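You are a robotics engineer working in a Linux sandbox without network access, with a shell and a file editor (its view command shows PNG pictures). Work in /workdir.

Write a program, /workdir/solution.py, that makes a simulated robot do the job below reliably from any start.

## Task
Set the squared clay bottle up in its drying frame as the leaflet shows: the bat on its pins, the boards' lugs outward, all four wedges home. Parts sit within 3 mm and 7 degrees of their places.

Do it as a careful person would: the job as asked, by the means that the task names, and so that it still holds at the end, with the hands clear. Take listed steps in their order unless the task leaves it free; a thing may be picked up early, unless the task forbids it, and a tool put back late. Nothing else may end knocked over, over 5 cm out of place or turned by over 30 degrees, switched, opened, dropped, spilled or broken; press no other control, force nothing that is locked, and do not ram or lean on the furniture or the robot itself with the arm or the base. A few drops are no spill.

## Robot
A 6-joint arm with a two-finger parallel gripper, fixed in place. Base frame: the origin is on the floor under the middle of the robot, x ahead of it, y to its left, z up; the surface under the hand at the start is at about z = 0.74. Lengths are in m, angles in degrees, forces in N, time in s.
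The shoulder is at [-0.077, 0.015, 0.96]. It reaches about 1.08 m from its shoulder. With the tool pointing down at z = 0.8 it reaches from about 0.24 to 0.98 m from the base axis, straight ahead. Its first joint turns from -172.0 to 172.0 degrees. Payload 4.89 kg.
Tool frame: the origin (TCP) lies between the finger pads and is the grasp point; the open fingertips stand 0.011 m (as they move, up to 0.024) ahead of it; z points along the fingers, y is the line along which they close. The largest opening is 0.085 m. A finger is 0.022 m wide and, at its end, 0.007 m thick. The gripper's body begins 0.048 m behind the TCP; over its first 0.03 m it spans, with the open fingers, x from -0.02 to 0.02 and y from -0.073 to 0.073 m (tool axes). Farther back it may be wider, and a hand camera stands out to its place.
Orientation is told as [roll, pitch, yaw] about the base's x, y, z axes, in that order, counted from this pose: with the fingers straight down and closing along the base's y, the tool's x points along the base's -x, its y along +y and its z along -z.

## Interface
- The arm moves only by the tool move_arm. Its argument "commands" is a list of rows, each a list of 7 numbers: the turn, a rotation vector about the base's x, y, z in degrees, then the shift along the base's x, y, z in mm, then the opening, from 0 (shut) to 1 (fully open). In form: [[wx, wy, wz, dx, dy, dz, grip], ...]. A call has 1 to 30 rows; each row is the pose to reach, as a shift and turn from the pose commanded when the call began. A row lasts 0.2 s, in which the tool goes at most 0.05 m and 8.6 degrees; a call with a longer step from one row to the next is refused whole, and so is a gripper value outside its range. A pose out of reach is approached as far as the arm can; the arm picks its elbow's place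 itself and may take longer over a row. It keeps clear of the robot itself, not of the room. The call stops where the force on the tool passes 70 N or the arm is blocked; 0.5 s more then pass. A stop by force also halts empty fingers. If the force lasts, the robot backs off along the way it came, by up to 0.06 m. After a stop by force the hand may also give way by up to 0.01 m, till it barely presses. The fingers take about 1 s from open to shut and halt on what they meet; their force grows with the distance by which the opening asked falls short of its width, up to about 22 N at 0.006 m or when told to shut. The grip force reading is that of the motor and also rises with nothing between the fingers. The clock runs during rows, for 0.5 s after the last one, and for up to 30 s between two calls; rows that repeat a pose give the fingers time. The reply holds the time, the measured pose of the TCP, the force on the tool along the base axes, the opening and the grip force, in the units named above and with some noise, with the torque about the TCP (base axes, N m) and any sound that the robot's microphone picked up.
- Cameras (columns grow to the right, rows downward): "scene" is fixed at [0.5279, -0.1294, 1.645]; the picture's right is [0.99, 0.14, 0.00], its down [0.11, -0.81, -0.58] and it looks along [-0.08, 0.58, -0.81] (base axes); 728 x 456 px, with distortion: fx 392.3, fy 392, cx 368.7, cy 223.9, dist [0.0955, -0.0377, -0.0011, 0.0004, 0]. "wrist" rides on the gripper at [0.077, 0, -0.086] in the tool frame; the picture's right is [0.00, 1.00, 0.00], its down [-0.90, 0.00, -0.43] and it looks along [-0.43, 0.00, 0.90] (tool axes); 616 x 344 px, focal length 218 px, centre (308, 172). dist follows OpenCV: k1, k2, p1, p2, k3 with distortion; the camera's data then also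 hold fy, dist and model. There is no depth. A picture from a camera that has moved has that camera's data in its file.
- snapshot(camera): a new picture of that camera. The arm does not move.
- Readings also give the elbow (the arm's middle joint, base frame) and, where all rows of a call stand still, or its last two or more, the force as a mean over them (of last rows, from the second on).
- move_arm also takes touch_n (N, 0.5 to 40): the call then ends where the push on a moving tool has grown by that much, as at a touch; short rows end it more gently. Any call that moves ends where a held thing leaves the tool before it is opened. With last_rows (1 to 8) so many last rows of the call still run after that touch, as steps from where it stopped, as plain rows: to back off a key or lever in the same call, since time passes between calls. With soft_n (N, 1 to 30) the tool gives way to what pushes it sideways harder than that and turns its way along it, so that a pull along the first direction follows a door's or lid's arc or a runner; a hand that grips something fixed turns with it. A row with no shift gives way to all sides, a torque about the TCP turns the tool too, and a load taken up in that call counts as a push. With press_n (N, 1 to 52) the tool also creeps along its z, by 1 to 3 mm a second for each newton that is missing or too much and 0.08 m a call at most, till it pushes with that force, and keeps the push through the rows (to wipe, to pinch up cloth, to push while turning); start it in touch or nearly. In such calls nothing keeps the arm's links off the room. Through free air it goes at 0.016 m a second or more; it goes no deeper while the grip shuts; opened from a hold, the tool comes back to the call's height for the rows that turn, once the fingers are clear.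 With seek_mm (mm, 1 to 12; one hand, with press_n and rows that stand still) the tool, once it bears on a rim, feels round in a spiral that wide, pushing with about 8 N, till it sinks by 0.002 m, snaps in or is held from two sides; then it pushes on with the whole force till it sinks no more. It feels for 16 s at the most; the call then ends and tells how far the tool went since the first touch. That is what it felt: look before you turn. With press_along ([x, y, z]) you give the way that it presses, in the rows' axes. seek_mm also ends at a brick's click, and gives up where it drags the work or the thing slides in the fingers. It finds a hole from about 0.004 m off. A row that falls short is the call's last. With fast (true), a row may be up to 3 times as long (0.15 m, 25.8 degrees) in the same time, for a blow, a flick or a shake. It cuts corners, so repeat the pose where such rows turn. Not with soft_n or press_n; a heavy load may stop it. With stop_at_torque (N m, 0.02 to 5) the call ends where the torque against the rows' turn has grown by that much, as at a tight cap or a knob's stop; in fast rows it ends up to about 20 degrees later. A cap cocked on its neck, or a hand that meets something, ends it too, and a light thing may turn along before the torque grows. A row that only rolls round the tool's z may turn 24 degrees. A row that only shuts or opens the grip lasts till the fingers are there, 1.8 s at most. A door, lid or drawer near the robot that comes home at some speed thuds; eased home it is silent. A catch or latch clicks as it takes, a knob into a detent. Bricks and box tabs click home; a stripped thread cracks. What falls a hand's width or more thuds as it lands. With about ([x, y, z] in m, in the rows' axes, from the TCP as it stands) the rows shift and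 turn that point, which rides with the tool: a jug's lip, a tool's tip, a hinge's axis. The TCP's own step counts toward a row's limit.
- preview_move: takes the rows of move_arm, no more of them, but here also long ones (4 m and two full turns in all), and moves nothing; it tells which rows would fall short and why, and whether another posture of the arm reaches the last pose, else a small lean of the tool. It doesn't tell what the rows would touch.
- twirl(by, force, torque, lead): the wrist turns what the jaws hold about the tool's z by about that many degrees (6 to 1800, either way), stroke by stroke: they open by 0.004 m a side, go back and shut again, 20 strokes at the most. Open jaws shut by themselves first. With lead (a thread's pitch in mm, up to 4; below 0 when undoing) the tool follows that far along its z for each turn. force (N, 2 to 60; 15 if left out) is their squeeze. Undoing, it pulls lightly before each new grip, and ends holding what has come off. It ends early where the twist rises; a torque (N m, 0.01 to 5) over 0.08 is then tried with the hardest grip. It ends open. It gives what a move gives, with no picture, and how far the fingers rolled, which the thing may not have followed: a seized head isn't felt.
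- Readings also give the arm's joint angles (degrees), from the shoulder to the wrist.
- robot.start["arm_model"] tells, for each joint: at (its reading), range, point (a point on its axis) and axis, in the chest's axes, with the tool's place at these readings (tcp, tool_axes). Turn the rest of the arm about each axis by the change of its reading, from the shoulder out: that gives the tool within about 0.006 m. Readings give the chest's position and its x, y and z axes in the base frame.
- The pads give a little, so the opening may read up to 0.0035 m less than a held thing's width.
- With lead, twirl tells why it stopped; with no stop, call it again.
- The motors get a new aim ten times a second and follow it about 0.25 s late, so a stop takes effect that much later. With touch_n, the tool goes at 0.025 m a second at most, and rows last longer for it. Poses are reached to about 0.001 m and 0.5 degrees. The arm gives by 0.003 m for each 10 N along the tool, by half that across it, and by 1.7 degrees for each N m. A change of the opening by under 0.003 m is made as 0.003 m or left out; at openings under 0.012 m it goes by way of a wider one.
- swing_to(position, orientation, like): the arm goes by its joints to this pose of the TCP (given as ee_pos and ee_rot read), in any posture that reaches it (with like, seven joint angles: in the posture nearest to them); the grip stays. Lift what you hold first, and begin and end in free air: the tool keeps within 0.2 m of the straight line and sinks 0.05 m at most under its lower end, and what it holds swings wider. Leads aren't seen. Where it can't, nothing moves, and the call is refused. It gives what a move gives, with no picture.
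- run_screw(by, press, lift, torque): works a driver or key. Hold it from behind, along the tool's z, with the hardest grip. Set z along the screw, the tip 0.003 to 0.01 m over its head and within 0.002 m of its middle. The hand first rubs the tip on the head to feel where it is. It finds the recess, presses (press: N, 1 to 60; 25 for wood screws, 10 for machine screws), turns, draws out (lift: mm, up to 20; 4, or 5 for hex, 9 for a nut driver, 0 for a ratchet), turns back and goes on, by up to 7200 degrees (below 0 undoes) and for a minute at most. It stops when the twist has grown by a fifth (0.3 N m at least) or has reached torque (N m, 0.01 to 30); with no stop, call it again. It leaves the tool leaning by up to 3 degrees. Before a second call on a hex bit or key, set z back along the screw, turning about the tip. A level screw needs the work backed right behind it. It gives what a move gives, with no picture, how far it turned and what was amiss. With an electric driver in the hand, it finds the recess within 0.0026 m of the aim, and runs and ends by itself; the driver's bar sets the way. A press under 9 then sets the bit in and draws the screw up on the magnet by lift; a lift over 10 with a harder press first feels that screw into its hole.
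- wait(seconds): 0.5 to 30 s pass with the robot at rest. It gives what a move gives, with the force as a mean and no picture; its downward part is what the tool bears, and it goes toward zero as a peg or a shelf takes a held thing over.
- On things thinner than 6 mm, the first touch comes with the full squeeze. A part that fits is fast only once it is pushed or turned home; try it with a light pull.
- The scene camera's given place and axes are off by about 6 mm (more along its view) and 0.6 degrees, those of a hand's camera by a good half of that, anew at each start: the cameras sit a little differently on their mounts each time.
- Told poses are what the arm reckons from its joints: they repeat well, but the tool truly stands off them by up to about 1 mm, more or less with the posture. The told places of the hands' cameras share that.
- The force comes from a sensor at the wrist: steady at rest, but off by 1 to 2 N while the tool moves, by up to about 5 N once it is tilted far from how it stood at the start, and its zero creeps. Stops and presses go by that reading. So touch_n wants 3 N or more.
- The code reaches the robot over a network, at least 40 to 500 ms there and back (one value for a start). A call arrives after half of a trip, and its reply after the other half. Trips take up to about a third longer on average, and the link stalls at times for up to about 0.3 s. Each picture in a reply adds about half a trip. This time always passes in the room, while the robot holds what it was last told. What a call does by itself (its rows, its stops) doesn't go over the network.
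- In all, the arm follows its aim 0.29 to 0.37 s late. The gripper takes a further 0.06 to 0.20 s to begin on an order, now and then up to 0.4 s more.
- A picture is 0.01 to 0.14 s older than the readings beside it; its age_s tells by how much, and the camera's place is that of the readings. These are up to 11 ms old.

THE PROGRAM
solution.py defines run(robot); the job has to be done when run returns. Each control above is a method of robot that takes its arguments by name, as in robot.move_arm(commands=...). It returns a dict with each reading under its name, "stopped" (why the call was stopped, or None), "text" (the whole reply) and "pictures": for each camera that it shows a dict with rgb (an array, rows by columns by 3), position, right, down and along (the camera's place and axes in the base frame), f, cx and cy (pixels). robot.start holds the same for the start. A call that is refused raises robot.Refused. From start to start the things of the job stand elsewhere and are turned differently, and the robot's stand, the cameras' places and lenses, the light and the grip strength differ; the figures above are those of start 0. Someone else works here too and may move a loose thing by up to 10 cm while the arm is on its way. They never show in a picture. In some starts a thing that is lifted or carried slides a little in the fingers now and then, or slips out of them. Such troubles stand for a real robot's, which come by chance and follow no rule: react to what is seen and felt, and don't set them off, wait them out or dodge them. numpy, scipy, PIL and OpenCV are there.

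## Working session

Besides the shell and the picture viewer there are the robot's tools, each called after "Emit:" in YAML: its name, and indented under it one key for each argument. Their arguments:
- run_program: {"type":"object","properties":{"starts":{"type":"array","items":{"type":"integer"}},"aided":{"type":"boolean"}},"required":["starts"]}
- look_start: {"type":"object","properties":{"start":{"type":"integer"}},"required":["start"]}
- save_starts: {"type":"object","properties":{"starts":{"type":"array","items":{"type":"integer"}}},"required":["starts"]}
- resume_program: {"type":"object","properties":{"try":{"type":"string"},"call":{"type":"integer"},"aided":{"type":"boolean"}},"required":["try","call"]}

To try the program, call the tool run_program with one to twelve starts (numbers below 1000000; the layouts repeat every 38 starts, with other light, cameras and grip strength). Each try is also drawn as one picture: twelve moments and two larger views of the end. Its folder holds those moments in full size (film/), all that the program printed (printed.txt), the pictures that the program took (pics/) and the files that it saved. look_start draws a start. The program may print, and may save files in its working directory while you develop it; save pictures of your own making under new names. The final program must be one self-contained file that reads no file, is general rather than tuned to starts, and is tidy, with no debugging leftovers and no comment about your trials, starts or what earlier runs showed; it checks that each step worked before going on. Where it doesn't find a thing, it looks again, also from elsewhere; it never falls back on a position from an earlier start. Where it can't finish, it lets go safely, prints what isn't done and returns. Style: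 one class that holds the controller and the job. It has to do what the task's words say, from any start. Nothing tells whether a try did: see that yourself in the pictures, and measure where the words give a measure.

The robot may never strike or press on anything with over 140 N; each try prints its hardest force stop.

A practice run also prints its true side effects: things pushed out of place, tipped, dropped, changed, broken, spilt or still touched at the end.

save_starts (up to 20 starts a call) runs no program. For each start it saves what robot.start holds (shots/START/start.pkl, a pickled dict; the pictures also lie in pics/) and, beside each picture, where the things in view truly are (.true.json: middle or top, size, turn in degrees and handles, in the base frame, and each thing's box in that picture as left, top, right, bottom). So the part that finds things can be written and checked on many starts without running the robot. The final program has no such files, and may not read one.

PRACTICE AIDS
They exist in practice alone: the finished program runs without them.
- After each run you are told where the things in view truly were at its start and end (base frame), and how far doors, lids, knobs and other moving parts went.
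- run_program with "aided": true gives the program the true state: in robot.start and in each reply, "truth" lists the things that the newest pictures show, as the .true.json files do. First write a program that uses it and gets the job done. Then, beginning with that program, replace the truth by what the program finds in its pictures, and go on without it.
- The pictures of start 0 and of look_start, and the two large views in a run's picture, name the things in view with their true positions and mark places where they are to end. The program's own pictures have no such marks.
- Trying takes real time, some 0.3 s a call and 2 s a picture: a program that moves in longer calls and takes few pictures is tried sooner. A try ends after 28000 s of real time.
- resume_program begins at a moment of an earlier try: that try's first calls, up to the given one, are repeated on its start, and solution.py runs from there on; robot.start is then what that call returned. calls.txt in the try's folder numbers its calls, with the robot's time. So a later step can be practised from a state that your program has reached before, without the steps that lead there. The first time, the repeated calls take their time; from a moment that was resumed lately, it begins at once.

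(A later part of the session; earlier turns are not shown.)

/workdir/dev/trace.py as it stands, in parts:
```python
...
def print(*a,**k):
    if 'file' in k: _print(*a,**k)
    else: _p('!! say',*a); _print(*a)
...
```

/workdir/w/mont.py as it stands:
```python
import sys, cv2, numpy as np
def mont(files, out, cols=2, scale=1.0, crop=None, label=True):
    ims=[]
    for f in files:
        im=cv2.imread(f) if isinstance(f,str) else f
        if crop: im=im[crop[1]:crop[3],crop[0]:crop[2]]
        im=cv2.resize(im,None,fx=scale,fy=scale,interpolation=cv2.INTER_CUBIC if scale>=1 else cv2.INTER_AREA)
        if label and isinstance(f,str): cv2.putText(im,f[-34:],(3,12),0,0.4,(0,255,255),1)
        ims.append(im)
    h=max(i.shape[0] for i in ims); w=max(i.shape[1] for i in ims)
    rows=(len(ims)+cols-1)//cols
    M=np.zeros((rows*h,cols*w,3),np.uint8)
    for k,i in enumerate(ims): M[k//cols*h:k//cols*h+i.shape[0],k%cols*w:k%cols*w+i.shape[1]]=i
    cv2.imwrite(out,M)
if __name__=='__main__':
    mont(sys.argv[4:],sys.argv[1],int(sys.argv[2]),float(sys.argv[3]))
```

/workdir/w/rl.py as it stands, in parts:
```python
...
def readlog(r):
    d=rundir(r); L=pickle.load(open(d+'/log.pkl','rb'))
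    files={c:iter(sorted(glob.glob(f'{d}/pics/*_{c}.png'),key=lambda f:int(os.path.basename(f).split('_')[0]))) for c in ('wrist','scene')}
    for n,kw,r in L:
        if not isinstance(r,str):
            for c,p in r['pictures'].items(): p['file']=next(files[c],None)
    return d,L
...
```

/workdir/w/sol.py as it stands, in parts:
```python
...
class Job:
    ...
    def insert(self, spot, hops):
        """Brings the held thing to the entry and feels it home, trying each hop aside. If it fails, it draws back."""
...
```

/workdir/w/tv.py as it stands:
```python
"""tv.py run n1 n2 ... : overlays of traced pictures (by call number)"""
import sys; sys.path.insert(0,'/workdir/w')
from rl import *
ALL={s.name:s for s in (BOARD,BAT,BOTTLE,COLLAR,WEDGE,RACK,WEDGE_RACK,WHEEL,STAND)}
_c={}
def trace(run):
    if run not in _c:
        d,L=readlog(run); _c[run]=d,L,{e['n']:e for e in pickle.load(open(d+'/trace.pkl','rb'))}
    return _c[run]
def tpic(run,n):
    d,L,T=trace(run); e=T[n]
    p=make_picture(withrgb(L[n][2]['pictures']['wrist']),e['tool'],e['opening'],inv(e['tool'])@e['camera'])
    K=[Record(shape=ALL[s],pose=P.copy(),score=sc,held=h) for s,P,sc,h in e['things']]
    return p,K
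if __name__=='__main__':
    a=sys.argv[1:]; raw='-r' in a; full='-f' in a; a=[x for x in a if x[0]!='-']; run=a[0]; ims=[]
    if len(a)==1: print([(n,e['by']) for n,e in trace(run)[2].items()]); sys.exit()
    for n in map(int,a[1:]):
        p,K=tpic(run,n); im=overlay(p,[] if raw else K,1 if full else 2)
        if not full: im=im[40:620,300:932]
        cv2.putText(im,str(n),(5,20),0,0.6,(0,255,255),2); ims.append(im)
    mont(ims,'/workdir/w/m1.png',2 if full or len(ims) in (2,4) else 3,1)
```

View /workdir/w/m1.png

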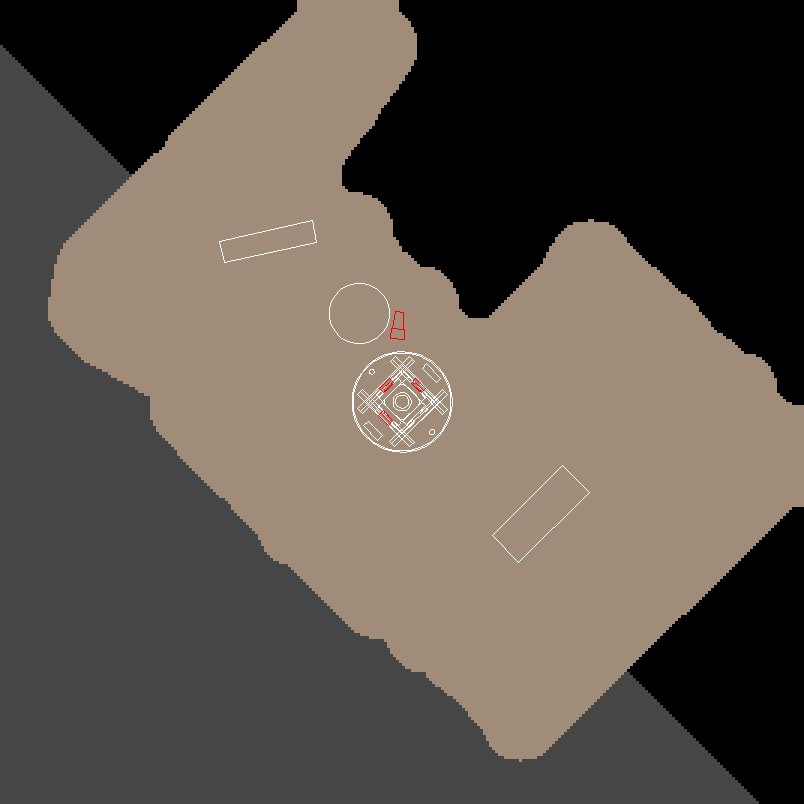

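```bash
cd /workdir && awk -F'[][ ]' '$2>=195 && $2<=450' runs/023_start15/trace.txt | cut -c1-190
```

```text
[196 t439] refit True board[712, 352, 805] 0.54 L51 t4~ moved (-0.5 -0.9 0.1 | -3.5 0.0 -0.3)
[196 t439] take board cost 4.1 to bat grasp (0.0 14.1 112.9 | 117.6 117.6 -18.6) out 1
[200 t451]   there 0.55 n178 of 0.54 
[202 t456]   there 0.64 n178 of 0.54 
[205 t464] !! lose board[589, 458, 1003] 0.54 L51 t1~
[205 t464] !! say Trying again: the board slipped out of the fingers.
[205 t464] !! search [589. 458. 770.]
[211 t475] found board[721, 435, 818] 0.27 L8 t6~ | missing []
[211 t475] ===== board 2
[217 t493] refit False board[721, 435, 818] 0.27 L8 t6~ moved (0.0 -0.0 -0.0 | -0.0 -0.0 0.0)
[217 t493] !! lose board[721, 435, 818] 0.27 L8 t6~
[217 t493] !! say Trying again: a board is not where it was.
[217 t493] !! search [721. 435. 770.]
[224 t508] found  | missing [('board', 1)]
[233 t528] found board[656, 762, 809] 0.32 L4 t15~ | missing []
[233 t528] ===== board 2
[239 t552] refit True board[760, 451, 749] 0.71 L59 t84~ moved (-0.1 -0.1 0.1 | -0.0 -0.2 1.3)
[239 t552] take board cost 8.0 to board rack grasp (0.0 -18.8 114.1 | -100.8 100.8 41.8) out 1
[243 t562]   there 0.70 n182 of 0.71 
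[245 t567]   there 0.78 n182 of 0.71 
[255 t584]   hold same 0.52 slid 0.68 (0.1 1.2 -0.9 | 0.6 -0.1 0.5) chg (0.3 1.1 -1.2 | 0.6 -0.2 0.4) w54.0 !! SLID
[257 t588]   kept 0.91 of 147 
[259 t595]   insert board rack 1 True short 0.1 
[261 t598] ===== board 2
[266 t608] refit True board[710, 349, 806] 0.58 L64 t0 moved (0.2 -0.7 0.3 | 0.0 0.0 -0.4)
[266 t608] take board cost 4.0 to bat grasp (0.0 14.1 112.9 | 117.6 117.6 -18.6) out 1
[270 t620]   there 0.49 n178 of 0.58 
[272 t625]   there 0.62 n177 of 0.58 
[282 t642]   hold same 0.50 slid 0.52 (-0.0 0.7 0.0 | 0.3 0.0 -0.2) chg (0.2 0.3 -0.0 | 0.1 -0.1 0.3) w54.0 
[284 t646]   kept 0.84 of 158 
[286 t652]   insert bat 1 True short 0.8 
[292 t662] confirm bat 0.0d/0.3 s0.62  
[292 t662] confirm board 2 0.1d/0.5 s0.53  
[292 t662] ===== bottle
[296 t672] refit True bottle[212, 446, 815] 0.42 L0 t0 moved (0.8 0.4 0.0 | -0.0 0.0 0.6)
[296 t672] take bottle cost 1.0 to bat grasp (0.0 0.0 147.1 | 173.9 -46.6 0.0) out 1
[299 t679]   there 0.41 n209 of 0.42 
[301 t684]   there 0.43 n225 of 0.42 
[310 t698]   hold same 0.42 slid 0.47 (-0.7 0.2 -0.1 | -0.0 0.1 0.5) chg (0.1 0.8 0.1 | 0.3 -0.1 0.6) w31.2 
[312 t703]   kept 0.50 of 139 
[314 t706]   insert bat 1 True short 1.1 
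[320 t718] confirm bat 0.0d/0.4 s0.61  
[320 t718] confirm bottle 0.0d/0.7 s0.39  
[320 t718] ===== board 3
[324 t732] refit True board[505, 461, 746] 0.58 L114 t84 moved (1.1 -0.1 -0.8 | -0.0 -0.4 0.0)
[324 t732] take board cost 8.3 to board rack grasp (0.0 -12.6 97.4 | -94.2 94.2 49.0) out 2
[328 t745]   there 0.68 n130 of 0.58 
[330 t752] !! say Trying again: the fingers met something on their way in.
[330 t752] ===== board 3
[334 t762] refit True board[504, 461, 746] 0.59 L114 t84 moved (-0.3 -0.1 -0.9 | -0.0 0.1 -0.0)
[334 t762] take board cost 8.4 to board rack grasp (0.0 -11.8 100.1 | -100.8 100.8 41.8) out 2
[338 t773]   there 0.63 n159 of 0.59 
[339 t778]   feel () left 9.7 !!
[340 t779] !! say Trying again: the fingers met something on their way in.
[340 t779] ===== board 3
[345 t791] refit True board[502, 461, 746] 0.59 L125 t84 moved (2.2 -0.1 -2.3 | -0.0 -1.8 0.2)
[345 t791] take board cost 8.4 to board rack grasp (0.0 -12.6 97.4 | -94.2 -94.2 -49.0) out 2
[348 t799]   there 0.45 n162 of 0.59 
[350 t806] !! say Trying again: the fingers met something on their way in.
[350 t806] ===== board 3
[355 t822] refit True board[501, 461, 746] 0.59 L122 t84 moved (-0.3 -0.2 -1.1 | 0.0 0.3 -0.0)
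[355 t822] take board cost 8.5 to board rack grasp (0.0 -12.6 111.4 | -94.2 94.2 49.0) out 2
[359 t832]   there 0.71 n151 of 0.59 
[361 t838]   there 0.32 n125 of 0.59 
[364 t844] !! lose board[602, 392, 858] 0.59 L122 t51
[364 t844] !! say Trying again: the board slipped out of the fingers.
[364 t844] !! search [602. 392. 770.]
[370 t857] found board[626, 482, 761] 0.60 L12 t78~ | missing []
[370 t857] ===== board 3
[376 t875] refit True board[627, 482, 760] 0.54 L42 t79~ moved (-0.0 -0.6 0.2 | 0.4 0.0 0.3)
[376 t875] !! lose board[656, 762, 809] 0.32 L4 t15~
[376 t875] !! say Trying again: a board is not where it was.
[376 t875] !! search [656. 762. 770.]
[382 t885] found board[570, 569, 786] 0.40 L21 t165~ | missing []
[382 t885] ===== board 3
[388 t902] refit True board[626, 482, 760] 0.53 L57 t78~ moved (0.1 -0.3 -0.2 | -0.2 -0.1 0.2)
[388 t902] !! lose board[570, 569, 786] 0.40 L21 t165~
[388 t902] !! say Trying again: a board is not where it was.
[388 t902] !! search [570. 569. 770.]
[395 t918] found board[635, 390, 749] 0.62 L45 t90 | missing []
[395 t918] ===== board 3
[401 t937] refit True board[627, 482, 760] 0.53 L58 t79~ moved (-0.2 -0.2 -0.1 | 0.0 0.0 -0.1)
[401 t937] take board cost 7.0 to board rack grasp (0.0 19.7 108.4 | 87.3 87.3 -55.6) out 1
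[404 t944]   there 0.70 n200 of 0.53 
[406 t949]   there 0.73 n193 of 0.53 
[415 t963]   hold same 0.53 slid 0.55 (-0.1 0.3 0.1 | 0.4 0.2 0.2) chg (0.7 0.2 -0.1 | 0.1 -0.3 0.2) w54.0 
[417 t966]   kept 0.24 of 141 !!
[418 t968] !! lose board[667, 307, 858] 0.53 L58 t0~
[418 t968] !! say Trying again: the board slipped out of the fingers.
[418 t968] !! search [667. 307. 770.]
[425 t983] found board[657, 368, 773] 0.48 L30 t97~ | missing []
[425 t983] ===== board 3
[431 t1002] refit True board[657, 367, 773] 0.60 L53 t97~ moved (0.2 -0.1 -0.0 | -0.2 0.1 0.5)
[431 t1002] take board cost 6.8 to board rack grasp (0.0 19.7 94.4 | 87.3 87.3 -55.6) out 1
[435 t1012]   there 0.67 n190 of 0.60 
[437 t1017]   there 0.71 n202 of 0.60 
[447 t1033]   hold same 0.59 slid 0.60 (-0.1 -0.4 -0.1 | -0.2 0.1 0.0) chg (-0.6 -0.2 0.0 | -0.1 0.5 0.7) w54.0 
[449 t1036]   kept 0.77 of 141 
```

```bash
cd /workdir && python w/tv.py 023_start15 | tr '\n' ' ' | cut -c1-2500; python w/tv.py 023_start15 207 209 211 220 222 224 -f
```

```text
[(3, 'add_missing'), (6, 'add_missing'), (8, 'add_missing'), (10, 'add_missing'), (12, 'add_missing'), (14, 'add_missing'), (16, 'add_missing'), (18, 'add_missing'), (20, 'add_missing'), (22, 'add_missing'), (24, 'add_missing'), (26, 'add_missing'), (28, 'add_missing'), (31, 'refit'), (33, 'refit'), (37, 'has_moved'), (39, 'has_moved'), (46, 'check_anchor'), (48, 'check_anchor'), (50, 'check_anchor'), (52, 'edges_kept'), (59, 'refit'), (62, 'refit'), (65, 'has_moved'), (67, 'has_moved'), (72, 'check_anchor'), (74, 'check_anchor'), (76, 'check_anchor'), (78, 'edges_kept'), (84, 'notice_moves'), (86, 'notice_moves'), (89, 'refit'), (92, 'refit'), (96, 'has_moved'), (98, 'has_moved'), (103, 'add_missing'), (105, 'add_missing'), (107, 'add_missing'), (110, 'refit'),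 (113, 'refit'), (117, 'has_moved'), (119, 'has_moved'), (125, 'check_anchor'), (127, 'check_anchor'), (129, 'check_anchor'), (131, 'edges_kept'), (137, 'refit'), (140, 'refit'), (143, 'has_moved'), (145, 'has_moved'), (150, 'check_anchor'), (152, 'check_anchor'), (154, 'check_anchor'), (156, 'edges_kept'), (162, 'notice_moves'), (164, 'notice_moves'), (167, 'refit'), (169, 'refit'), (173, 'has_moved'), (175, 'has_moved'), (181, 'check_anchor'), (183, 'check_anchor'), (185, 'check_anchor'), (187, 'edges_kept'), (193, 'refit'), (196, 'refit'), (200, 'has_moved'), (202, 'has_moved'), (207, 'add_missing'), (209, 'add_missing'), (211, 'add_missing'), (214, 'refit'), (217, 'refit'), (220, 'add_missing'), (222, 'add_missing'), (224, 'add_missing'), (227, 'add_missing'), (229, 'add_missing'), (231, 'add_missing'), (233, 'add_missing'), (236, 'refit'), (239, 'refit'), (243, 'has_moved'), (245, 'has_moved'), (251, 'check_anchor'), (253, 'check_anchor'), (255, 'check_anchor'), (257, 'edges_kept'), (263, 'refit'), (266, 'refit'), (270, 'has_moved'), (272, 'has_moved'), (278, 'check_anchor'), (280, 'check_anchor'), (282, 'check_anchor'), (284, 'edges_kept'), (290, 'notice_moves'), (292, 'notice_moves'), (294, 'refit'), (296, 'refit'), (299, 'has_moved'), (301, 'has_moved'), (306, 'check_anchor'), (308, 'check_anchor'), (310, 'check_anchor'), (312, 'edges_kept'), (318, 'notice_moves'), (320, 'notice_moves'), (322, 'refit'), (324, 'refit'), (328, 'has_moved'), (332, 'refit'), (334, 'refit'), (338, 'has_moved'), (343, 'refit'), (345, 'refit'), (348, 'has_moved'), (353, 'refit'), (355, 'refit'), (359, 'has_moved'), (361, 'has_moved'), (366, 'add_missing'), (368, 'add_missing'), (370, 'add_missing'), (373, 'refit'),
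```

View /workdir/w/m1.png

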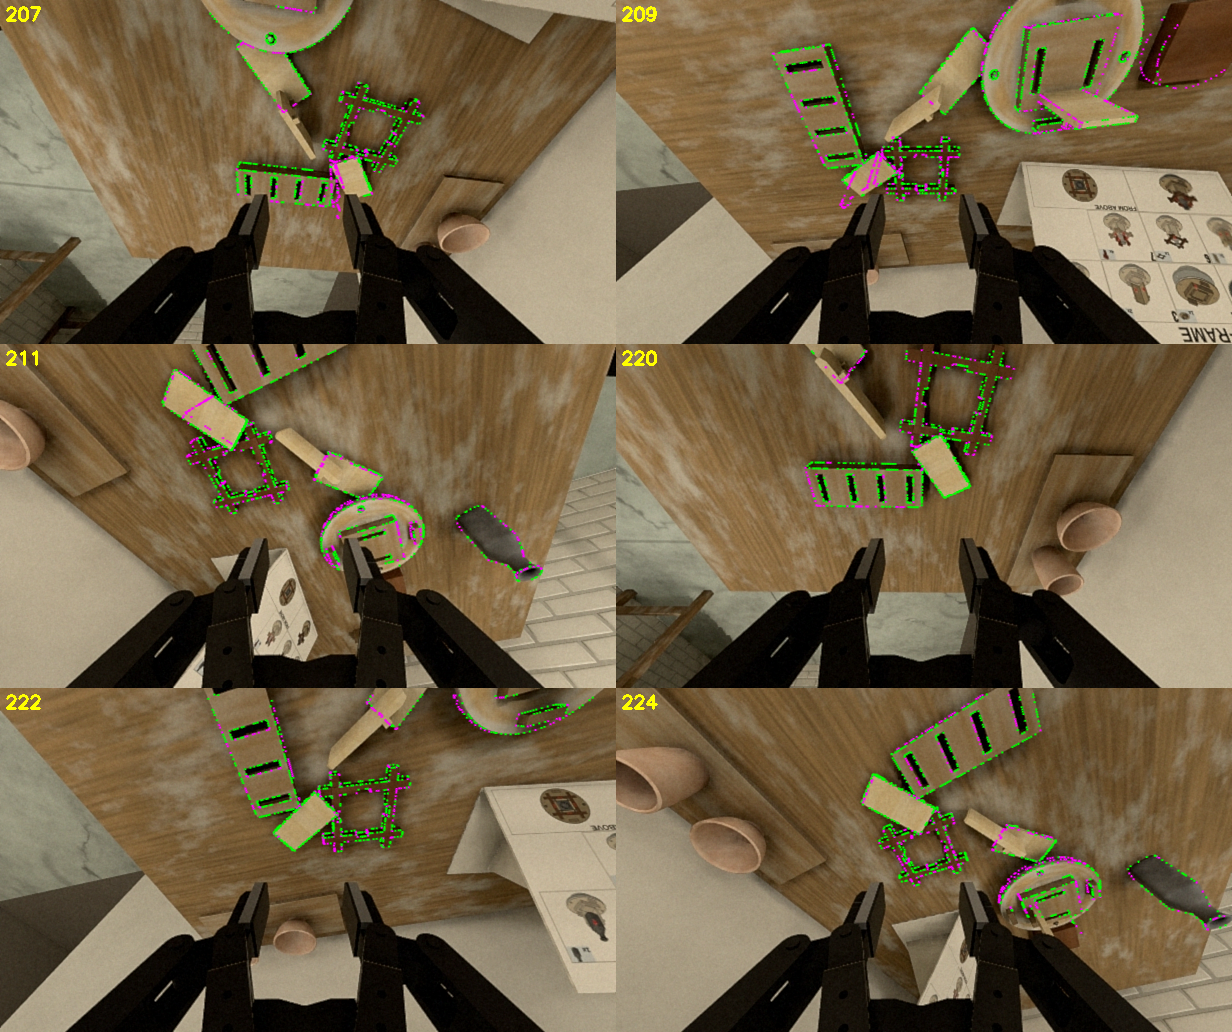

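```bash
cd /workdir && sed -n 1,216p src/d_find.py
```

```text
# ---------------------------------------------------------------- finding things

def tones(picture):
    """Brightness, redness and blueness of each pixel, as logarithms."""
    red, green, blue = np.log(blur(picture.rgb.astype(np.float32), 0.8) + 8).transpose(2, 0, 1)
    return np.dstack([(red + green + blue) / 3, red - green, blue - red])


def tint(thing, pictures):
    """A thing's median tones, less those of the table around it."""
    found = []
    around = middle(thing) * [1, 1, 0] + np.concatenate([ring(r, TABLE) for r in (60, 100, 140, 180)])
    for picture in pictures:
        both = []
        for points in (placed(thing.pose, thing.shape.inner), around):
            pixels = project(picture, points)[0][None]
            usable = sample(picture.usable, pixels, cv2.INTER_NEAREST)[0] > 0
            both.append(sample(picture.tones, pixels)[0, usable])
        if min(map(len, both)) > 10:
            found.append(np.median(both[0], 0) - np.median(both[1], 0))
    return np.median(found, 0) if found else np.zeros(3)


def edge_directions(pictures, grid):
    """Where the pictures agree on edges at the grid's height: a complex number of twice the normal's angle."""
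    total, count = 0.0, 0.7
    for picture in pictures:
        image, valid = from_above(picture, picture.tones * np.float32([1.0, 2.0, 1.0]), grid, 56)
        dx, dy = (cv2.Sobel(image, -1, k, 1 - k, scale=1 / 8) for k in (1, 0))
        doubled = (dx * dx - dy * dy).sum(2) + 2j * (dx * dy).sum(2)
        valid = cv2.erode(valid.astype(np.uint8), np.ones((3, 3), np.uint8))
        total, count = total + valid * doubled / (np.abs(doubled) + 0.07 ** 2), count + valid
    field = (total / count).astype(np.complex64)
    field = np.dstack([field.real, field.imag])
    return blur(field, 0.7) - blur(field, 5.0)


def guesses(shape, rest, levels, period, fields, count):
    """Poses at which the shape's level edges, turned about the vertical, match the edge directions best."""
    step, size = fields.step, int(shape.radius / fields.step) + 3
    overhead = Record(camera=shift(z=5000) @ turn(x=180), f=4200.0, centre=np.array([200.0, 200.0]),
                      usable=np.ones((400, 400), np.uint8))
    seen = outline(Record(shape=shape, pose=rest), overhead)
    points, normals = placed(rest, shape.points[seen.index]), seen.normals * [1, -1]
    layers = [(fields.at(z), np.abs(points[:, 2] - z) < 7) for z in levels]
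    yaws = np.linspace(0, period, max(1, int(np.radians(period) * shape.radius / 5)), endpoint=False)
    best, best_yaw = np.full(fields.grid.shape[:2], -1.0, np.float32), np.zeros(fields.grid.shape[:2])
    for yaw in yaws:
        score = 0.0
        for field, use in layers:
            spin = np.exp(1j * np.radians(yaw))
            spots = (points[use, :2] @ [1, 1j]) * spin / step + size * (1 + 1j)
            kernel = np.zeros((2 * size + 1, 2 * size + 1), complex)
            np.add.at(kernel, (spots.imag.round().astype(int), spots.real.round().astype(int)),
                      (normals[use] @ [1, 1j] * spin) ** 2 / sum(use.sum() for _, use in layers))
            score += cv2.filter2D(field[..., 0], -1, kernel.real) + cv2.filter2D(field[..., 1], -1, kernel.imag)
        best_yaw[score > best] = yaw
        best = np.maximum(best, score)
    peaks = np.argwhere(best == cv2.dilate(best, np.ones((9, 9), np.uint8)))
    peaks = peaks[np.argsort(-best[tuple(peaks.T)])[:count]]
    return [shift(*fields.grid[row, col, :2]) @ turn(z=best_yaw[row, col]) @ rest for row, col in peaks]


def edge_fields(pictures, centre, reach, step=3.0):
    """Edge directions over a square of the table, worked out for each height when it is first asked for."""
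    grid = level_grid([centre[0], centre[1], 0.0], reach, step)
    return Record(grid=grid, step=step, at=lru_cache(None)(lambda z: edge_directions(pictures, grid + np.float32(z * UP))))


LEVEL = (0.2, 0.2, 10, 10, 10, 3)
BEDDED = (0.02, 0.02, 10, 10, 10, 0.15)
FREE = (15, 15, 15, 10, 10, 10)
BOARD_MIDDLE = shift(z=BOARD_HEIGHT / 2)
BOARD_FLAT = turn(x=-90) @ inv(BOARD_MIDDLE)
BOARD_FLIPS = [BOARD_MIDDLE @ flip @ inv(BOARD_MIDDLE) for flip in (turn(), turn(y=180), turn(z=180), turn(x=180))]
PINS = make_shape("pins", WHEEL.solids[1:], pitch=1.0)


def rest(pose, levels, period, least, tints, spread=LEVEL, variants=(turn(),), usual=True):
    """A way of resting: the pose over the origin, the heights of its top edges, the turn after which it looks
    the same, the agreement and range of tints that it must show, and the changes from which fits begin."""
    return Record(pose=pose, levels=levels, period=period, least=least, tints=np.array(tints), spread=spread,
                  variants=variants, usual=usual)


WOOD, PALE = [(-0.7, -0.15, -0.25), (0.9, 0.12, 0.35)], [(0.15, -0.22, -0.2), (1.0, 0.06, 0.4)]
GREY, BROWN = [(-1.2, -0.4, 0.08), (0.5, -0.02, 0.9)], [(-1.3, 0.08, -0.9), (-0.05, 0.42, 0.0)]
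RED = [(-1.4, 0.35, -2.0), (0.3, 1.4, -0.3)]
BOARD_LEANS = [BOARD_MIDDLE @ shift(y=-rise) @ turn(x=pitch) @ inv(BOARD_MIDDLE)
               for rise, pitch in ((0, 5), (0, -5), (10, 0), (18, 16), (18, -16), (26, 0))]
BOARD_STANDS = [shift(x=x) @ flip for x in (0, 11, -11) for flip in BOARD_FLIPS[::2]]
WEDGE_FLIP = shift(y=6.3) @ turn(z=180) @ shift(y=-6.3)
WEDGE_LIES = [turn(x=90), shift(z=12.6) @ turn(x=-90), shift(z=14) @ turn(y=90), shift(z=14) @ turn(y=-90),
              shift(z=HEAD_HEIGHT) @ turn(x=180)]
TILTS = [turn()] + [turn(*polar(14, azimuth, 0.0)) for azimuth in range(0, 360, 60)]

WHEEL.rests = [rest(shift(z=785), [785], 1, 0.35, GREY)]
BAT.rests = [rest(shift(z=797), [797, 779], 180, 0.38, WOOD)]
BAT.rests += [rest(shift(z=z), [z, z - SLOT_DEPTH], 180, 0.38, WOOD, FREE, TILTS, False) for z in (770, 790, 815)]
BOTTLE.rests = [rest(shift(z=TABLE + z), [888 + z], 1, 0.3, GREY, variants=[turn(z=yaw) for yaw in (0, 30, 60)], usual=z == 0)
                for z in (0, 57, 72)]
BOTTLE.rests.append(rest(shift(0, 75, TABLE + 28) @ turn(x=90), [770], 360, 0.3, GREY, FREE, usual=False))
COLLAR.rests = [rest(shift(z=TABLE), [756], 90, 0.33, BROWN)]
COLLAR.rests += [rest(shift(z=z), [z + COLLAR_HEIGHT], 90, 0.33, BROWN, FREE, TILTS, False) for z in (755, 780, 890, 912)]
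RACK.rests = [rest(shift(z=TABLE), [766], 180, 0.45, WOOD, variants=[shift(y=y) for y in (0, 52, -52)])]
BOARD.rests = [rest(shift(z=z - 3) @ BOARD_FLAT, [z], 180, 0.42, PALE, FREE, BOARD_LEANS, z < 780) for z in (753, 772, 795, 818)]
BOARD.rests += [rest(shift(z=z), [z + 115], 180, 0.3, WOOD, (4, 2, 10, 10, 10, 6), BOARD_STANDS, z < 780) for z in (743, 796)]
BOARD.rests.append(rest(shift(-58, 0, TABLE + 27) @ turn(y=90), [794], 360, 0.42, WOOD, FREE, usual=False))
WEDGE.rests = [rest(shift(0, -6.3, z), [z + HEAD_HEIGHT], 180, 0.25, RED, variants=[shift(y=y) for y in (0, 13, -13)],
                    usual=z < 800) for z in (784, 904)]
WEDGE.rests += [rest(shift(z=z) @ WEDGE_LIES[lie], [z + top], 360, 0.3, RED, FREE, (turn(), WEDGE_FLIP), False)
                for z in (TABLE, 787, 810, 905) for lie, top in ((0, 10), (2, 25), (4, 20))]

# The exact poses in which things rest level; the first few of them are those to put a thing down in.
BOARD.beds = [shift(z=TABLE + 4.73) @ turn(x=-84.4), shift(z=TABLE + 5) @ turn(x=90)] + [
    shift(z=TABLE + z) @ end for z in (0, RACK_FLOOR) for end in BOARD_FLIPS[:2]]
BAT.beds = [shift(z=z) for z in (767, 797, 812)]
BOTTLE.beds = [shift(z=TABLE), shift(z=TABLE + 28) @ turn(x=90)]
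COLLAR.beds = RACK.beds = [shift(z=TABLE)]
WEDGE.beds = [shift(z=z) @ lie for z in (TABLE, 784) for lie in WEDGE_LIES] + [shift(z=784)]
BOARD.put_downs, WEDGE.put_downs = BOARD.beds[:3], WEDGE.beds[:2]
BAT.put_downs, BOTTLE.put_downs, COLLAR.put_downs = BAT.beds[:1], BOTTLE.beds[:1], COLLAR.beds
# The turns after which things look nearly the same.
BAT.flips = BOTTLE.flips = COLLAR.flips = RACK.flips = [turn()]
BOARD.flips, WEDGE.flips = BOARD_FLIPS, [turn(), WEDGE_FLIP]


def nearest_pictures(pictures, point, count=7):
    """The nearest pictures that have this point in view."""
    def shows(picture):
        return sample(picture.usable, project(picture, point[None])[0][None], cv2.INTER_NEAREST)[0, 0]
    return sorted(filter(shows, pictures), key=lambda picture: norm(picture.camera[:3, 3] - point))[:count]


def best_fit(shape, poses, pictures, others, spread, pivot=None):
    """The best of the fits that begin at these poses."""
    trials = [Record(shape=shape, pose=pose) for pose in poses]
    best = trials[0] if len(trials) == 1 else max(
        trials, key=lambda trial: fit(trial, pictures, others, spread, pivot, reaches=(6, 3.5, 2)))
    best.score = fit(best, pictures, others, spread, pivot)
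    return best


def coincide(thing, other, share=0.2):
    """Whether two things take up the same room."""
    return (depth_in(other.shape, placed(inv(other.pose) @ thing.pose, thing.shape.inner)) < 1).mean() > share


def tinted(thing, way, pictures, slack=0.0):
    tone = tint(thing, pictures)
    return ((way.tints[0] - slack < tone) & (tone < way.tints[1] + slack)).all()


def plausible(thing, way, pictures):
    return thing.score > way.least and tinted(thing, way, pictures)


def lowest(thing):
    return placed(thing.pose, thing.shape.points)[:, 2].min()


def bedded(thing, bed):
    """The nearest pose to a thing's that differs from bed only by a level shift and a turn about the vertical."""
    spin = thing.pose[:3, :3] @ bed[:3, :3].T
    pose = turn(z=bearing((spin[0, 0] + spin[1, 1], spin[1, 0] - spin[0, 1]))) @ bed
    return shift(*(middle(thing) - placed(pose, thing.shape.middle[None])[0])[:2]) @ pose


def evidence(thing, pictures, others):
    """Edge points that are there count for a pose, those that are missing against it."""
    found = (snap_to_edges(seen, 1.5) for seen in outlines(thing, pictures, others))
    return sum((np.sqrt(merit) * np.exp(-0.5 * offset ** 2) - 0.28).sum() for offset, merit in found)


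def settle(thing, pictures, others, trust=0.0):
    """Decides which way round a roughly fitted thing is, and whether it rests level or leans on something.
    The present way round begins with a lead of trust."""
    others = [other for other in others if other is not thing]
    best = []
    for flip in thing.shape.flips:
        free = Record(shape=thing.shape, pose=thing.pose @ flip, level=False)
        fit(free, pictures, others, FREE, reaches=(2.5, 1.5))
        propped = gaps(placed(free.pose, free.shape.points), others).min() < 4
        free.merit = evidence(free, pictures, others) * (0.85 if propped else 0.4) - 10 * max(0, TABLE - 3 - lowest(free))
        trials = [free]
        for bed in thing.shape.beds:
            trial = Record(shape=thing.shape, pose=bedded(free, bed), level=True)
            if apart(trial.pose, free.pose)[0] < 14 and norm(middle(trial) - middle(free)) < 9:
                fit(trial, pictures, others, BEDDED, reaches=(4, 2.5, 1.5, 1.5))
                trial.merit = evidence(trial, pictures, others)
                trials.append(trial)
        best.append(max(trials, key=lambda trial: trial.merit))
    best[0].merit += trust
    best.sort(key=lambda trial: -trial.merit)
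    thing.pose, thing.level = best[0].pose, best[0].level
    thing.lead = best[0].merit - best[1].merit if best[1:] else 0.0
    thing.score = agreement(thing, pictures, others)[0]


def orient_wheel(wheel, pictures, others):
    def pins_at(yaw):
        return Record(shape=PINS, pose=wheel.pose @ turn(z=yaw))
    pins = max(map(pins_at, range(0, 180, 2)), key=lambda trial: agreement(trial, pictures, others)[0])
    fit(pins, pictures, others, (0.01, 0.01, 3, 0.1, 0.1, 0.1), reaches=(2, 1.5, 1.5))
    wheel.pose = pins.pose


def candidates(shape, way, known, pictures, fields):
    """Fits of a shape in one way of resting, from the best guess on, where the colour is right and nothing known is."""
    for pose in guesses(shape, way.pose, way.levels, way.period, fields, 40):
        starts = [Record(shape=shape, pose=pose @ variant) for variant in way.variants]
        near = nearest_pictures(pictures, middle(starts[0]))
        if any(tinted(start, way, near, 0.06) and not any(coincide(start, other, 0.6) for other in known) for start in starts):
            yield best_fit(shape, [start.pose for start in starts], near, known, way.spread), way, near
```

```bash
cd /workdir && cat src/c_fit.py
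```

```text
# ---------------------------------------------------------------- fitting shapes to pictures

def middle(thing):
    return placed(thing.pose, thing.shape.middle[None])[0]


def blocked(shape, points, eye):
    """Which points the shape hides from the eye, all in the shape's frame."""
    near = shape.planes[:, :3] @ points.T + shape.planes[:, 3:]
    far = shape.planes[:, :3] @ eye[:, None] + shape.planes[:, 3:]
    crossing = near / np.where(near == far, 1e-9, near - far)
    enter = np.maximum.reduceat(np.where(near > 0, np.where(far > 0, 2.0, crossing), 0.0), shape.first)
    leave = np.minimum.reduceat(np.where(far > 0, crossing, 1.0), shape.first)
    return (enter < leave).any(0)


def outline(thing, picture, others=(), spacing=1.6):
    """The points on a thing's edges that this picture should show, with their pixels and normals there."""
    shape, eye = thing.shape, picture.camera[:3, 3]
    own_eye = placed(inv(thing.pose), eye[None])[0]
    sight = own_eye - shape.points
    one, other = (sight * shape.one).sum(1) > 0, (sight * shape.other).sum(1) > 0
    index = np.flatnonzero(np.where(shape.sharp, one | other, one != other))
    scale = picture.f / norm(own_eye - shape.middle)
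    index = index[:int(len(index) * min(1.0, shape.pitch * scale / spacing))]
    points = placed(thing.pose, shape.points[index])
    pixels, depth = project(picture, points)
    along = project(picture, points + shape.along[index] @ thing.pose[:3, :3].T)[0] - pixels
    cell = np.clip(pixels.round().astype(int), 0, np.array(picture.usable.shape[::-1]) - 1)
    long_enough = norm(along, axis=1) * depth > (0.12 + 0.06 * (index % 4)) * picture.f
    keep = (picture.usable[cell[:, 1], cell[:, 0]] > 0) & long_enough & (points[:, 2] > TABLE - 6)
    if keep.any():
        keep[keep] = ~blocked(shape, shape.lifted[index[keep]], own_eye)
    ray = unit(middle(thing) - eye)
    for rival in others:
        if rival is not thing and keep.any() and \
                norm(np.cross(middle(rival) - eye, ray)) < rival.shape.radius + shape.radius:
            back = inv(rival.pose)
            starts = points[keep] + unit(eye - points[keep])
            keep[keep] = ~blocked(rival.shape, placed(back, starts), placed(back, eye[None])[0])
    return Record(picture=picture, index=index[keep], pixels=pixels[keep],
                  normals=unit(along[keep])[:, ::-1] * [1, -1])


def slopes(picture):
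    """The picture's layers of colour gradients, each with the steepness from which on one counts as an edge."""
    if picture.slopes is None:
        rgb = blur(picture.rgb.astype(np.float32), 0.7)
        dx, dy = (cv2.Sobel(rgb, -1, k, 1 - k, scale=1 / 8) for k in (1, 0))
        light = blur(rgb.mean(2), 4.0) + 25
        grain = np.median((np.sqrt((dx ** 2 + dy ** 2).sum(2)) / light)[picture.usable > 0])
        picture.slopes = [Record(dx=dx, dy=dy, edge=light * (0.012 + 1.8 * grain))]
    return picture.slopes


def overlaid(pictures):
    """The last picture, with only those edges that most of them share: of a held thing, not of what passes behind."""
    return Record(**{**vars(pictures[-1]), "slopes": [layer for picture in pictures for layer in slopes(picture)]})


def snap_to_edges(seen, reach):
    """For each outline point: how far along its normal the likeliest edge lies, and how much like an edge that is."""
    steps = np.arange(-reach - 0.5, reach + 0.6, 0.5)
    normal = seen.normals[:, None, :].astype(np.float32)
    spots = seen.pixels[:, None] + steps[:, None] * normal
    profiles = []
    for layer in slopes(seen.picture):
        dx, dy = sample(layer.dx, spots), sample(layer.dy, spots)
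        across = norm(dx * normal[..., :1] + dy * normal[..., 1:], axis=2)
        askew = norm(dx * normal[..., 1:] - dy * normal[..., :1], axis=2)
        profiles.append([across, np.maximum(across - askew, 0)] / sample(layer.edge, seen.pixels[None])[0, :, None])
    across, strength = np.sort(profiles, 0)[(len(profiles) - 1) // 2]
    before, peak, after = across[:, :-2], across[:, 1:-1], across[:, 2:]
    merit = (strength ** 2 / (1 + strength ** 2))[:, 1:-1] * ((peak > before) & (peak >= after))
    best = (np.arange(len(merit)), (merit * np.exp(-0.5 * (steps[1:-1] / reach) ** 2)).argmax(1))
    nudge = 0.25 * (before[best] - after[best]) / np.minimum(before[best] - 2 * peak[best] + after[best], -1e-6)
    return steps[1:-1][best[1]] + np.clip(nudge, -0.25, 0.25), merit[best]


def edge_offsets(thing, picture, others):
    """For each of a thing's edge points: the offset of a clear edge there; inf if there is none, nan if out of sight."""
    offsets = np.full(len(thing.shape.points), np.nan)
    for seen in outlines(thing, [picture], others):
        offset, merit = snap_to_edges(seen, 1.5)
        offsets[seen.index] = np.where(merit > 0.3, offset, np.inf)
    return offsets


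def outlines(thing, pictures, others, spacing=1.6):
    return [seen for seen in (outline(thing, picture, others, spacing) for picture in pictures) if len(seen.index) > 3]


def agreement(thing, pictures, others=()):
    """The share of the expected edge points that are there, and their number."""
    merits = [merit * np.exp(-0.5 * (offset / 0.7) ** 2)
              for offset, merit in (snap_to_edges(seen, 1.5) for seen in outlines(thing, pictures, others))]
    merits = np.concatenate(merits) if merits else np.zeros(0)
    return merits.sum() / (len(merits) + 5), len(merits)


def nudged(pose, pivot, state):
    """A pose, turned and shifted by six numbers along the pivot's axes."""
    return pivot @ shift(*state[3:]) @ turn(*state[:3]) @ inv(pivot) @ pose


def fit(thing, pictures, others, spread, pivot=None, reaches=(5, 3, 2, 1.5)):
    """Moves a thing onto its edges. spread tells how far it may turn and shift along the pivot's axes."""
    pivot = shift(*middle(thing)) if pivot is None else pivot
    start, state = thing.pose, np.zeros(6)
    prior = np.diag(np.asarray(spread, float) ** -2.0)
    for reach in reaches:
        rows, offsets, merits = [], [], []
        for seen in outlines(thing, pictures, others):
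            offset, merit = snap_to_edges(seen, reach)
            picture, points = seen.picture, placed(thing.pose, thing.shape.points[seen.index])
            slant = (seen.normals * (seen.pixels - picture.centre)).sum(1, keepdims=True)
            pull = np.hstack([picture.f * seen.normals, -slant]) / project(picture, points)[1][:, None]
            pull = pull @ picture.camera[:3, :3].T @ pivot[:3, :3]
            lever = placed(inv(pivot), points) - state[3:]
            rows.append(np.hstack([np.radians(np.cross(lever, pull)), pull]))
            offsets.append(offset)
            merits.append(merit)
        if not rows:
            break
        rows, offsets, merits = np.concatenate(rows), np.concatenate(offsets), np.concatenate(merits)
        step = np.zeros(6)
        for scale in (reach, reach / 2, reach / 3, reach / 4):
            weights = merits / (1 + ((offsets - rows @ step) / scale) ** 2)
            step = np.linalg.solve(rows.T @ (rows * weights[:, None]) + prior,
                                   rows.T @ (offsets * weights) - prior @ state)
        state += step
        thing.pose = nudged(start, pivot, state)
    return agreement(thing, pictures, others)[0]
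```

```bash
cd /workdir && awk -F'[][ ]' '$2>=680' runs/023_start15/trace.txt | cut -c1-190; python w/tv.py 023_start15 809 811 814 820 822 -f
```

```text
[681 t1533]   kept 0.75 of 101 
[684 t1542]   insert wedge rack 1 True short -4.0 
[686 t1546] ===== wedge 3
[691 t1554] refit True wedge[101, 820, 776] 0.55 L37 t0 moved (0.2 0.0 -3.4 | 0.0 0.1 0.2)
[691 t1554] take wedge cost 5.3 to collar grasp (0.0 13.0 27.5 | 127.3 127.3 0.0) out 1
[694 t1560]   there 0.57 n99 of 0.55 
[696 t1565]   there 0.57 n98 of 0.55 
[706 t1581]   hold same 0.05 slid 0.58 (-0.1 0.1 -10.7 | 2.7 -0.0 -0.4) chg (-0.0 0.1 -10.7 | 2.7 -0.2 -0.3) w28.0 !! SLID
[708 t1585]   kept 0.66 of 76 
[711 t1595]   insert collar 1 True short 1.3 
[717 t1606] confirm bat 0.0d/0.3 s0.61  
[717 t1606] confirm collar 0.1d/0.7 s0.60  
[717 t1606] confirm wedge 3 0.1d/0.4 s0.47  
[717 t1606] ===== wedge 4
[723 t1619] refit True wedge[320, 768, 746] 0.54 L91 t90 moved (0.3 -0.1 -0.2 | 0.0 0.3 0.0)
[723 t1619] take wedge cost 10.5 to !! table grasp (0.0 27.1 10.9 | 78.0 78.0 -63.2) out 1
[726 t1625]   there 0.63 n145 of 0.54 
[728 t1630]   there 0.60 n147 of 0.54 
[738 t1646]   hold same 0.49 slid 0.64 (0.0 -2.0 0.8 | -2.7 0.2 0.1) chg (0.1 -2.1 0.7 | -2.7 -0.1 0.2) w28.0 !! SLID
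[740 t1650]   kept 0.78 of 103 
[742 t1654]   insert floor 1 True short -1.1 
[744 t1657] ===== wedge 4
[751 t1676] refit True wedge[124, 664, 746] 0.59 L101 t90 moved (-1.0 -0.1 0.0 | -0.0 0.4 -0.0)
[751 t1676] take wedge cost 7.1 to wedge rack grasp (0.0 26.2 30.6 | 100.8 100.8 -41.8) out 1
[754 t1683]   there 0.64 n151 of 0.59 
[756 t1688]   there 0.63 n146 of 0.59 
[759 t1694] !! lose wedge[124, 715, 850] 0.59 L101 t71
[759 t1694] !! say Trying again: the wedge slipped out of the fingers.
[759 t1694] !! search [124. 715. 770.]
[766 t1711] found wedge[111, 734, 746] 0.49 L70 t90 | missing []
[766 t1711] ===== wedge 4
[772 t1727] refit True wedge[111, 735, 746] 0.55 L72 t90 moved (-0.2 0.0 0.4 | -0.0 -0.0 0.0)
[772 t1727] take wedge cost 12.3 to !! table grasp (0.0 -12.7 6.0 | -69.3 -69.3 -69.3) out 1
[776 t1738]   there 0.59 n142 of 0.55 
[778 t1743]   there 0.51 n142 of 0.55 
[781 t1750] !! lose wedge[103, 730, 791] 0.55 L72 t90
[781 t1750] !! say Trying again: the wedge slipped out of the fingers.
[781 t1750] !! search [103. 730. 770.]
[787 t1762] found wedge[55, 763, 746] 0.54 L96 t90 | missing []
[787 t1762] ===== wedge 4
[793 t1778] refit True wedge[55, 763, 746] 0.59 L109 t90 moved (0.0 -0.1 0.1 | 0.0 0.1 0.0)
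[793 t1778] take wedge cost 10.6 to wedge rack grasp (0.0 29.5 23.9 | 87.3 87.3 -55.6) out 1
[797 t1788]   there 0.72 n120 of 0.59 
[799 t1793]   there 0.73 n138 of 0.59 
[809 t1808]   hold same 0.61 slid 0.76 (-0.1 -3.6 -0.2 | 1.6 -0.1 -0.3) chg (0.1 -3.6 -0.3 | 1.6 -0.4 -0.2) w28.0 !! SLID
[811 t1812]   kept 0.98 of 111 
[813 t1816]   feel () left 34.7 !!
[814 t1817]   insert wedge rack 1 False short 65.2 !!
[820 t1823]   hold same 0.75 slid 0.75 (-0.0 -0.0 0.0 | -0.3 -0.1 -0.1) chg (-0.0 -0.0 -0.0 | -0.0 -0.1 -0.2) w28.0 
[822 t1827]   kept 0.98 of 112 
[824 t1830]   feel () left 34.7 !!
[826 t1834]   feel () left 34.5 !!
[829 t1844]   insert wedge rack 3 True short -2.9 
[831 t1847] ===== wedge 4
[836 t1857] refit True wedge[100, 818, 776] 0.54 L39 t0 moved (-0.3 1.9 -3.4 | 0.0 0.1 1.0)
[836 t1857] take wedge cost 5.7 to collar grasp (0.0 13.0 27.5 | 127.3 127.3 0.0) out 1
[839 t1863]   there 0.59 n99 of 0.54 
[841 t1868]   there 0.57 n99 of 0.54 
[851 t1884]   hold same 0.54 slid 0.55 (-0.0 -0.4 -0.4 | -0.0 0.0 -0.1) chg (0.1 -0.1 0.0 | -0.0 -0.1 0.1) w28.0 
[853 t1887]   kept 0.80 of 66 
[856 t1897]   insert collar 1 True short 1.4 
[862 t1907] confirm bat 0.0d/0.3 s0.59  
[862 t1907] confirm collar 0.2d/0.3 s0.57  
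[862 t1907] confirm wedge 4 0.1d/0.8 s0.51  
[871 t1929] confirm bat 0.0d/0.2 s0.59  
[871 t1929] confirm board 1 0.2d/0.6 s0.61  
[871 t1929] confirm board 2 0.3d/0.2 s0.51  
[871 t1929] confirm bottle 0.1d/0.9 s0.43  
[871 t1929] confirm board 3 0.3d/0.3 s0.62  
[871 t1929] confirm board 4 0.3d/0.6 s0.56  
[871 t1929] confirm collar 0.2d/0.3 s0.56  
[871 t1929] confirm wedge 1 0.3d/0.5 s0.54  
[871 t1929] confirm wedge 2 0.2d/0.5 s0.53  
[871 t1929] confirm wedge 3 0.0d/0.1 s0.52  
[871 t1929] confirm wedge 4 0.2d/0.8 s0.54  
[871 t1929] !! say The drying frame is set up.
[872 t1936] end; real 1181 s, cpu 148 s, pictures 284, MB 391Traceback (most recent call last):
  File "/workdir/w/tv.py", line 19, in <module>
    p,K=tpic(run,n); im=overlay(p,[] if raw else K,1 if full else 2)
        ~~~~^^^^^^^
  File "/workdir/w/tv.py", line 11, in tpic
    d,L,T=trace(run); e=T[n]
                        ~^^^
KeyError: 814
```

```bash
cd /workdir && python w/tv.py 023_start15 809 811 820 822 -f; python - <<'E'
import sys; sys.path.insert(0,'/workdir/w')
from rl import *
d,L=readlog('023_start15')
for i in list(range(809,815))+list(range(821,831)):
    n,k,r=L[i]
    if n=='move_arm': print(i,len(k['commands']),k.get('touch_n'),np.array(k['commands'][-1]).round(1),np.array(r['ee_pos'])*1e3,r['force'],r['stopped'])
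E
```

```text
810 11 4.0 [  1.3  -1.5   0.5  -3.3  -4.1 -24.8   0.2] [ 85.3 795.5 844.7] [-0.5, 2.0, 0.5] None
812 2 6.0 [-0.2 -0.  -0.  -0.5 -0.9  0.3  0.2] [ 85.  794.5 844.6] [-0.9, 1.9, 0.3] None
813 30 4.0 [  0.1   0.4  -0.    0.7   1.5 -35.2   0.2] [ 84.6 794.2 841.6] [-0.7, 2.4, 1.2] stopped in row 7: the force on the tool changed by as much as was asked; the commanded pose now lies on the row's line, as far along as the tool got
814 3 None [-0.   0.5 -0.   1.2  1.9 35.4  0.2] [ 85.3 796.3 876.4] [-1.0, 2.0, 0.0] None
821 12 4.0 [ -0.   -0.3   0.3  -0.3  -1.3 -31.5   0.2] [ 85.3 794.7 845.3] [-0.8, 1.9, 0.6] None
823 2 6.0 [ 0.2  0.  -0.1 -0.5 -0.2 -0.3  0.2] [ 85.4 794.9 844.5] [-0.9, 2.3, 0.6] None
824 30 4.0 [  0.2   0.   -0.1   0.4   1.  -35.1   0.2] [ 84.8 794.9 841.7] [-0.7, 2.5, 1.5] stopped in row 6: the force on the tool changed by as much as was asked; the commanded pose now lies on the row's line, as far along as the tool got
825 5 6.0 [ 0.1  0.  -0.1 -1.  -2.1  3.3  0.2] [ 83.9 793.3 844.5] [-0.8, 2.3, 0.5] None
826 30 4.0 [  0.2   0.    0.4   0.8   1.  -35.1   0.2] [ 83.9 792.7 841.5] [-1.0, 1.6, 1.6] stopped in row 6: the force on the tool changed by as much as was asked; the commanded pose now lies on the row's line, as far along as the tool got
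827 6 6.0 [-0.   0.   0.4  2.   3.5  3.5  0.2] [ 85.7 796.3 845.2] [-0.7, 1.5, 0.0] None
828 30 4.0 [ -0.    0.   -0.1   1.1   1.3 -35.8   0.2] [ 86.4 797.6 809.2] [-0.7, 1.7, 0.6] None
829 2 4.0 [-0.   0.  -0.1  0.4  0.1 -2.2  0.2] [ 87.6 797.2 808. ] [-1.0, 2.2, 2.9] None
830 3 None [0.  0.  0.  0.  0.  0.  0.4] [ 87.4 797.4 806.8] [-1.0, 1.8, 0.9] None
```

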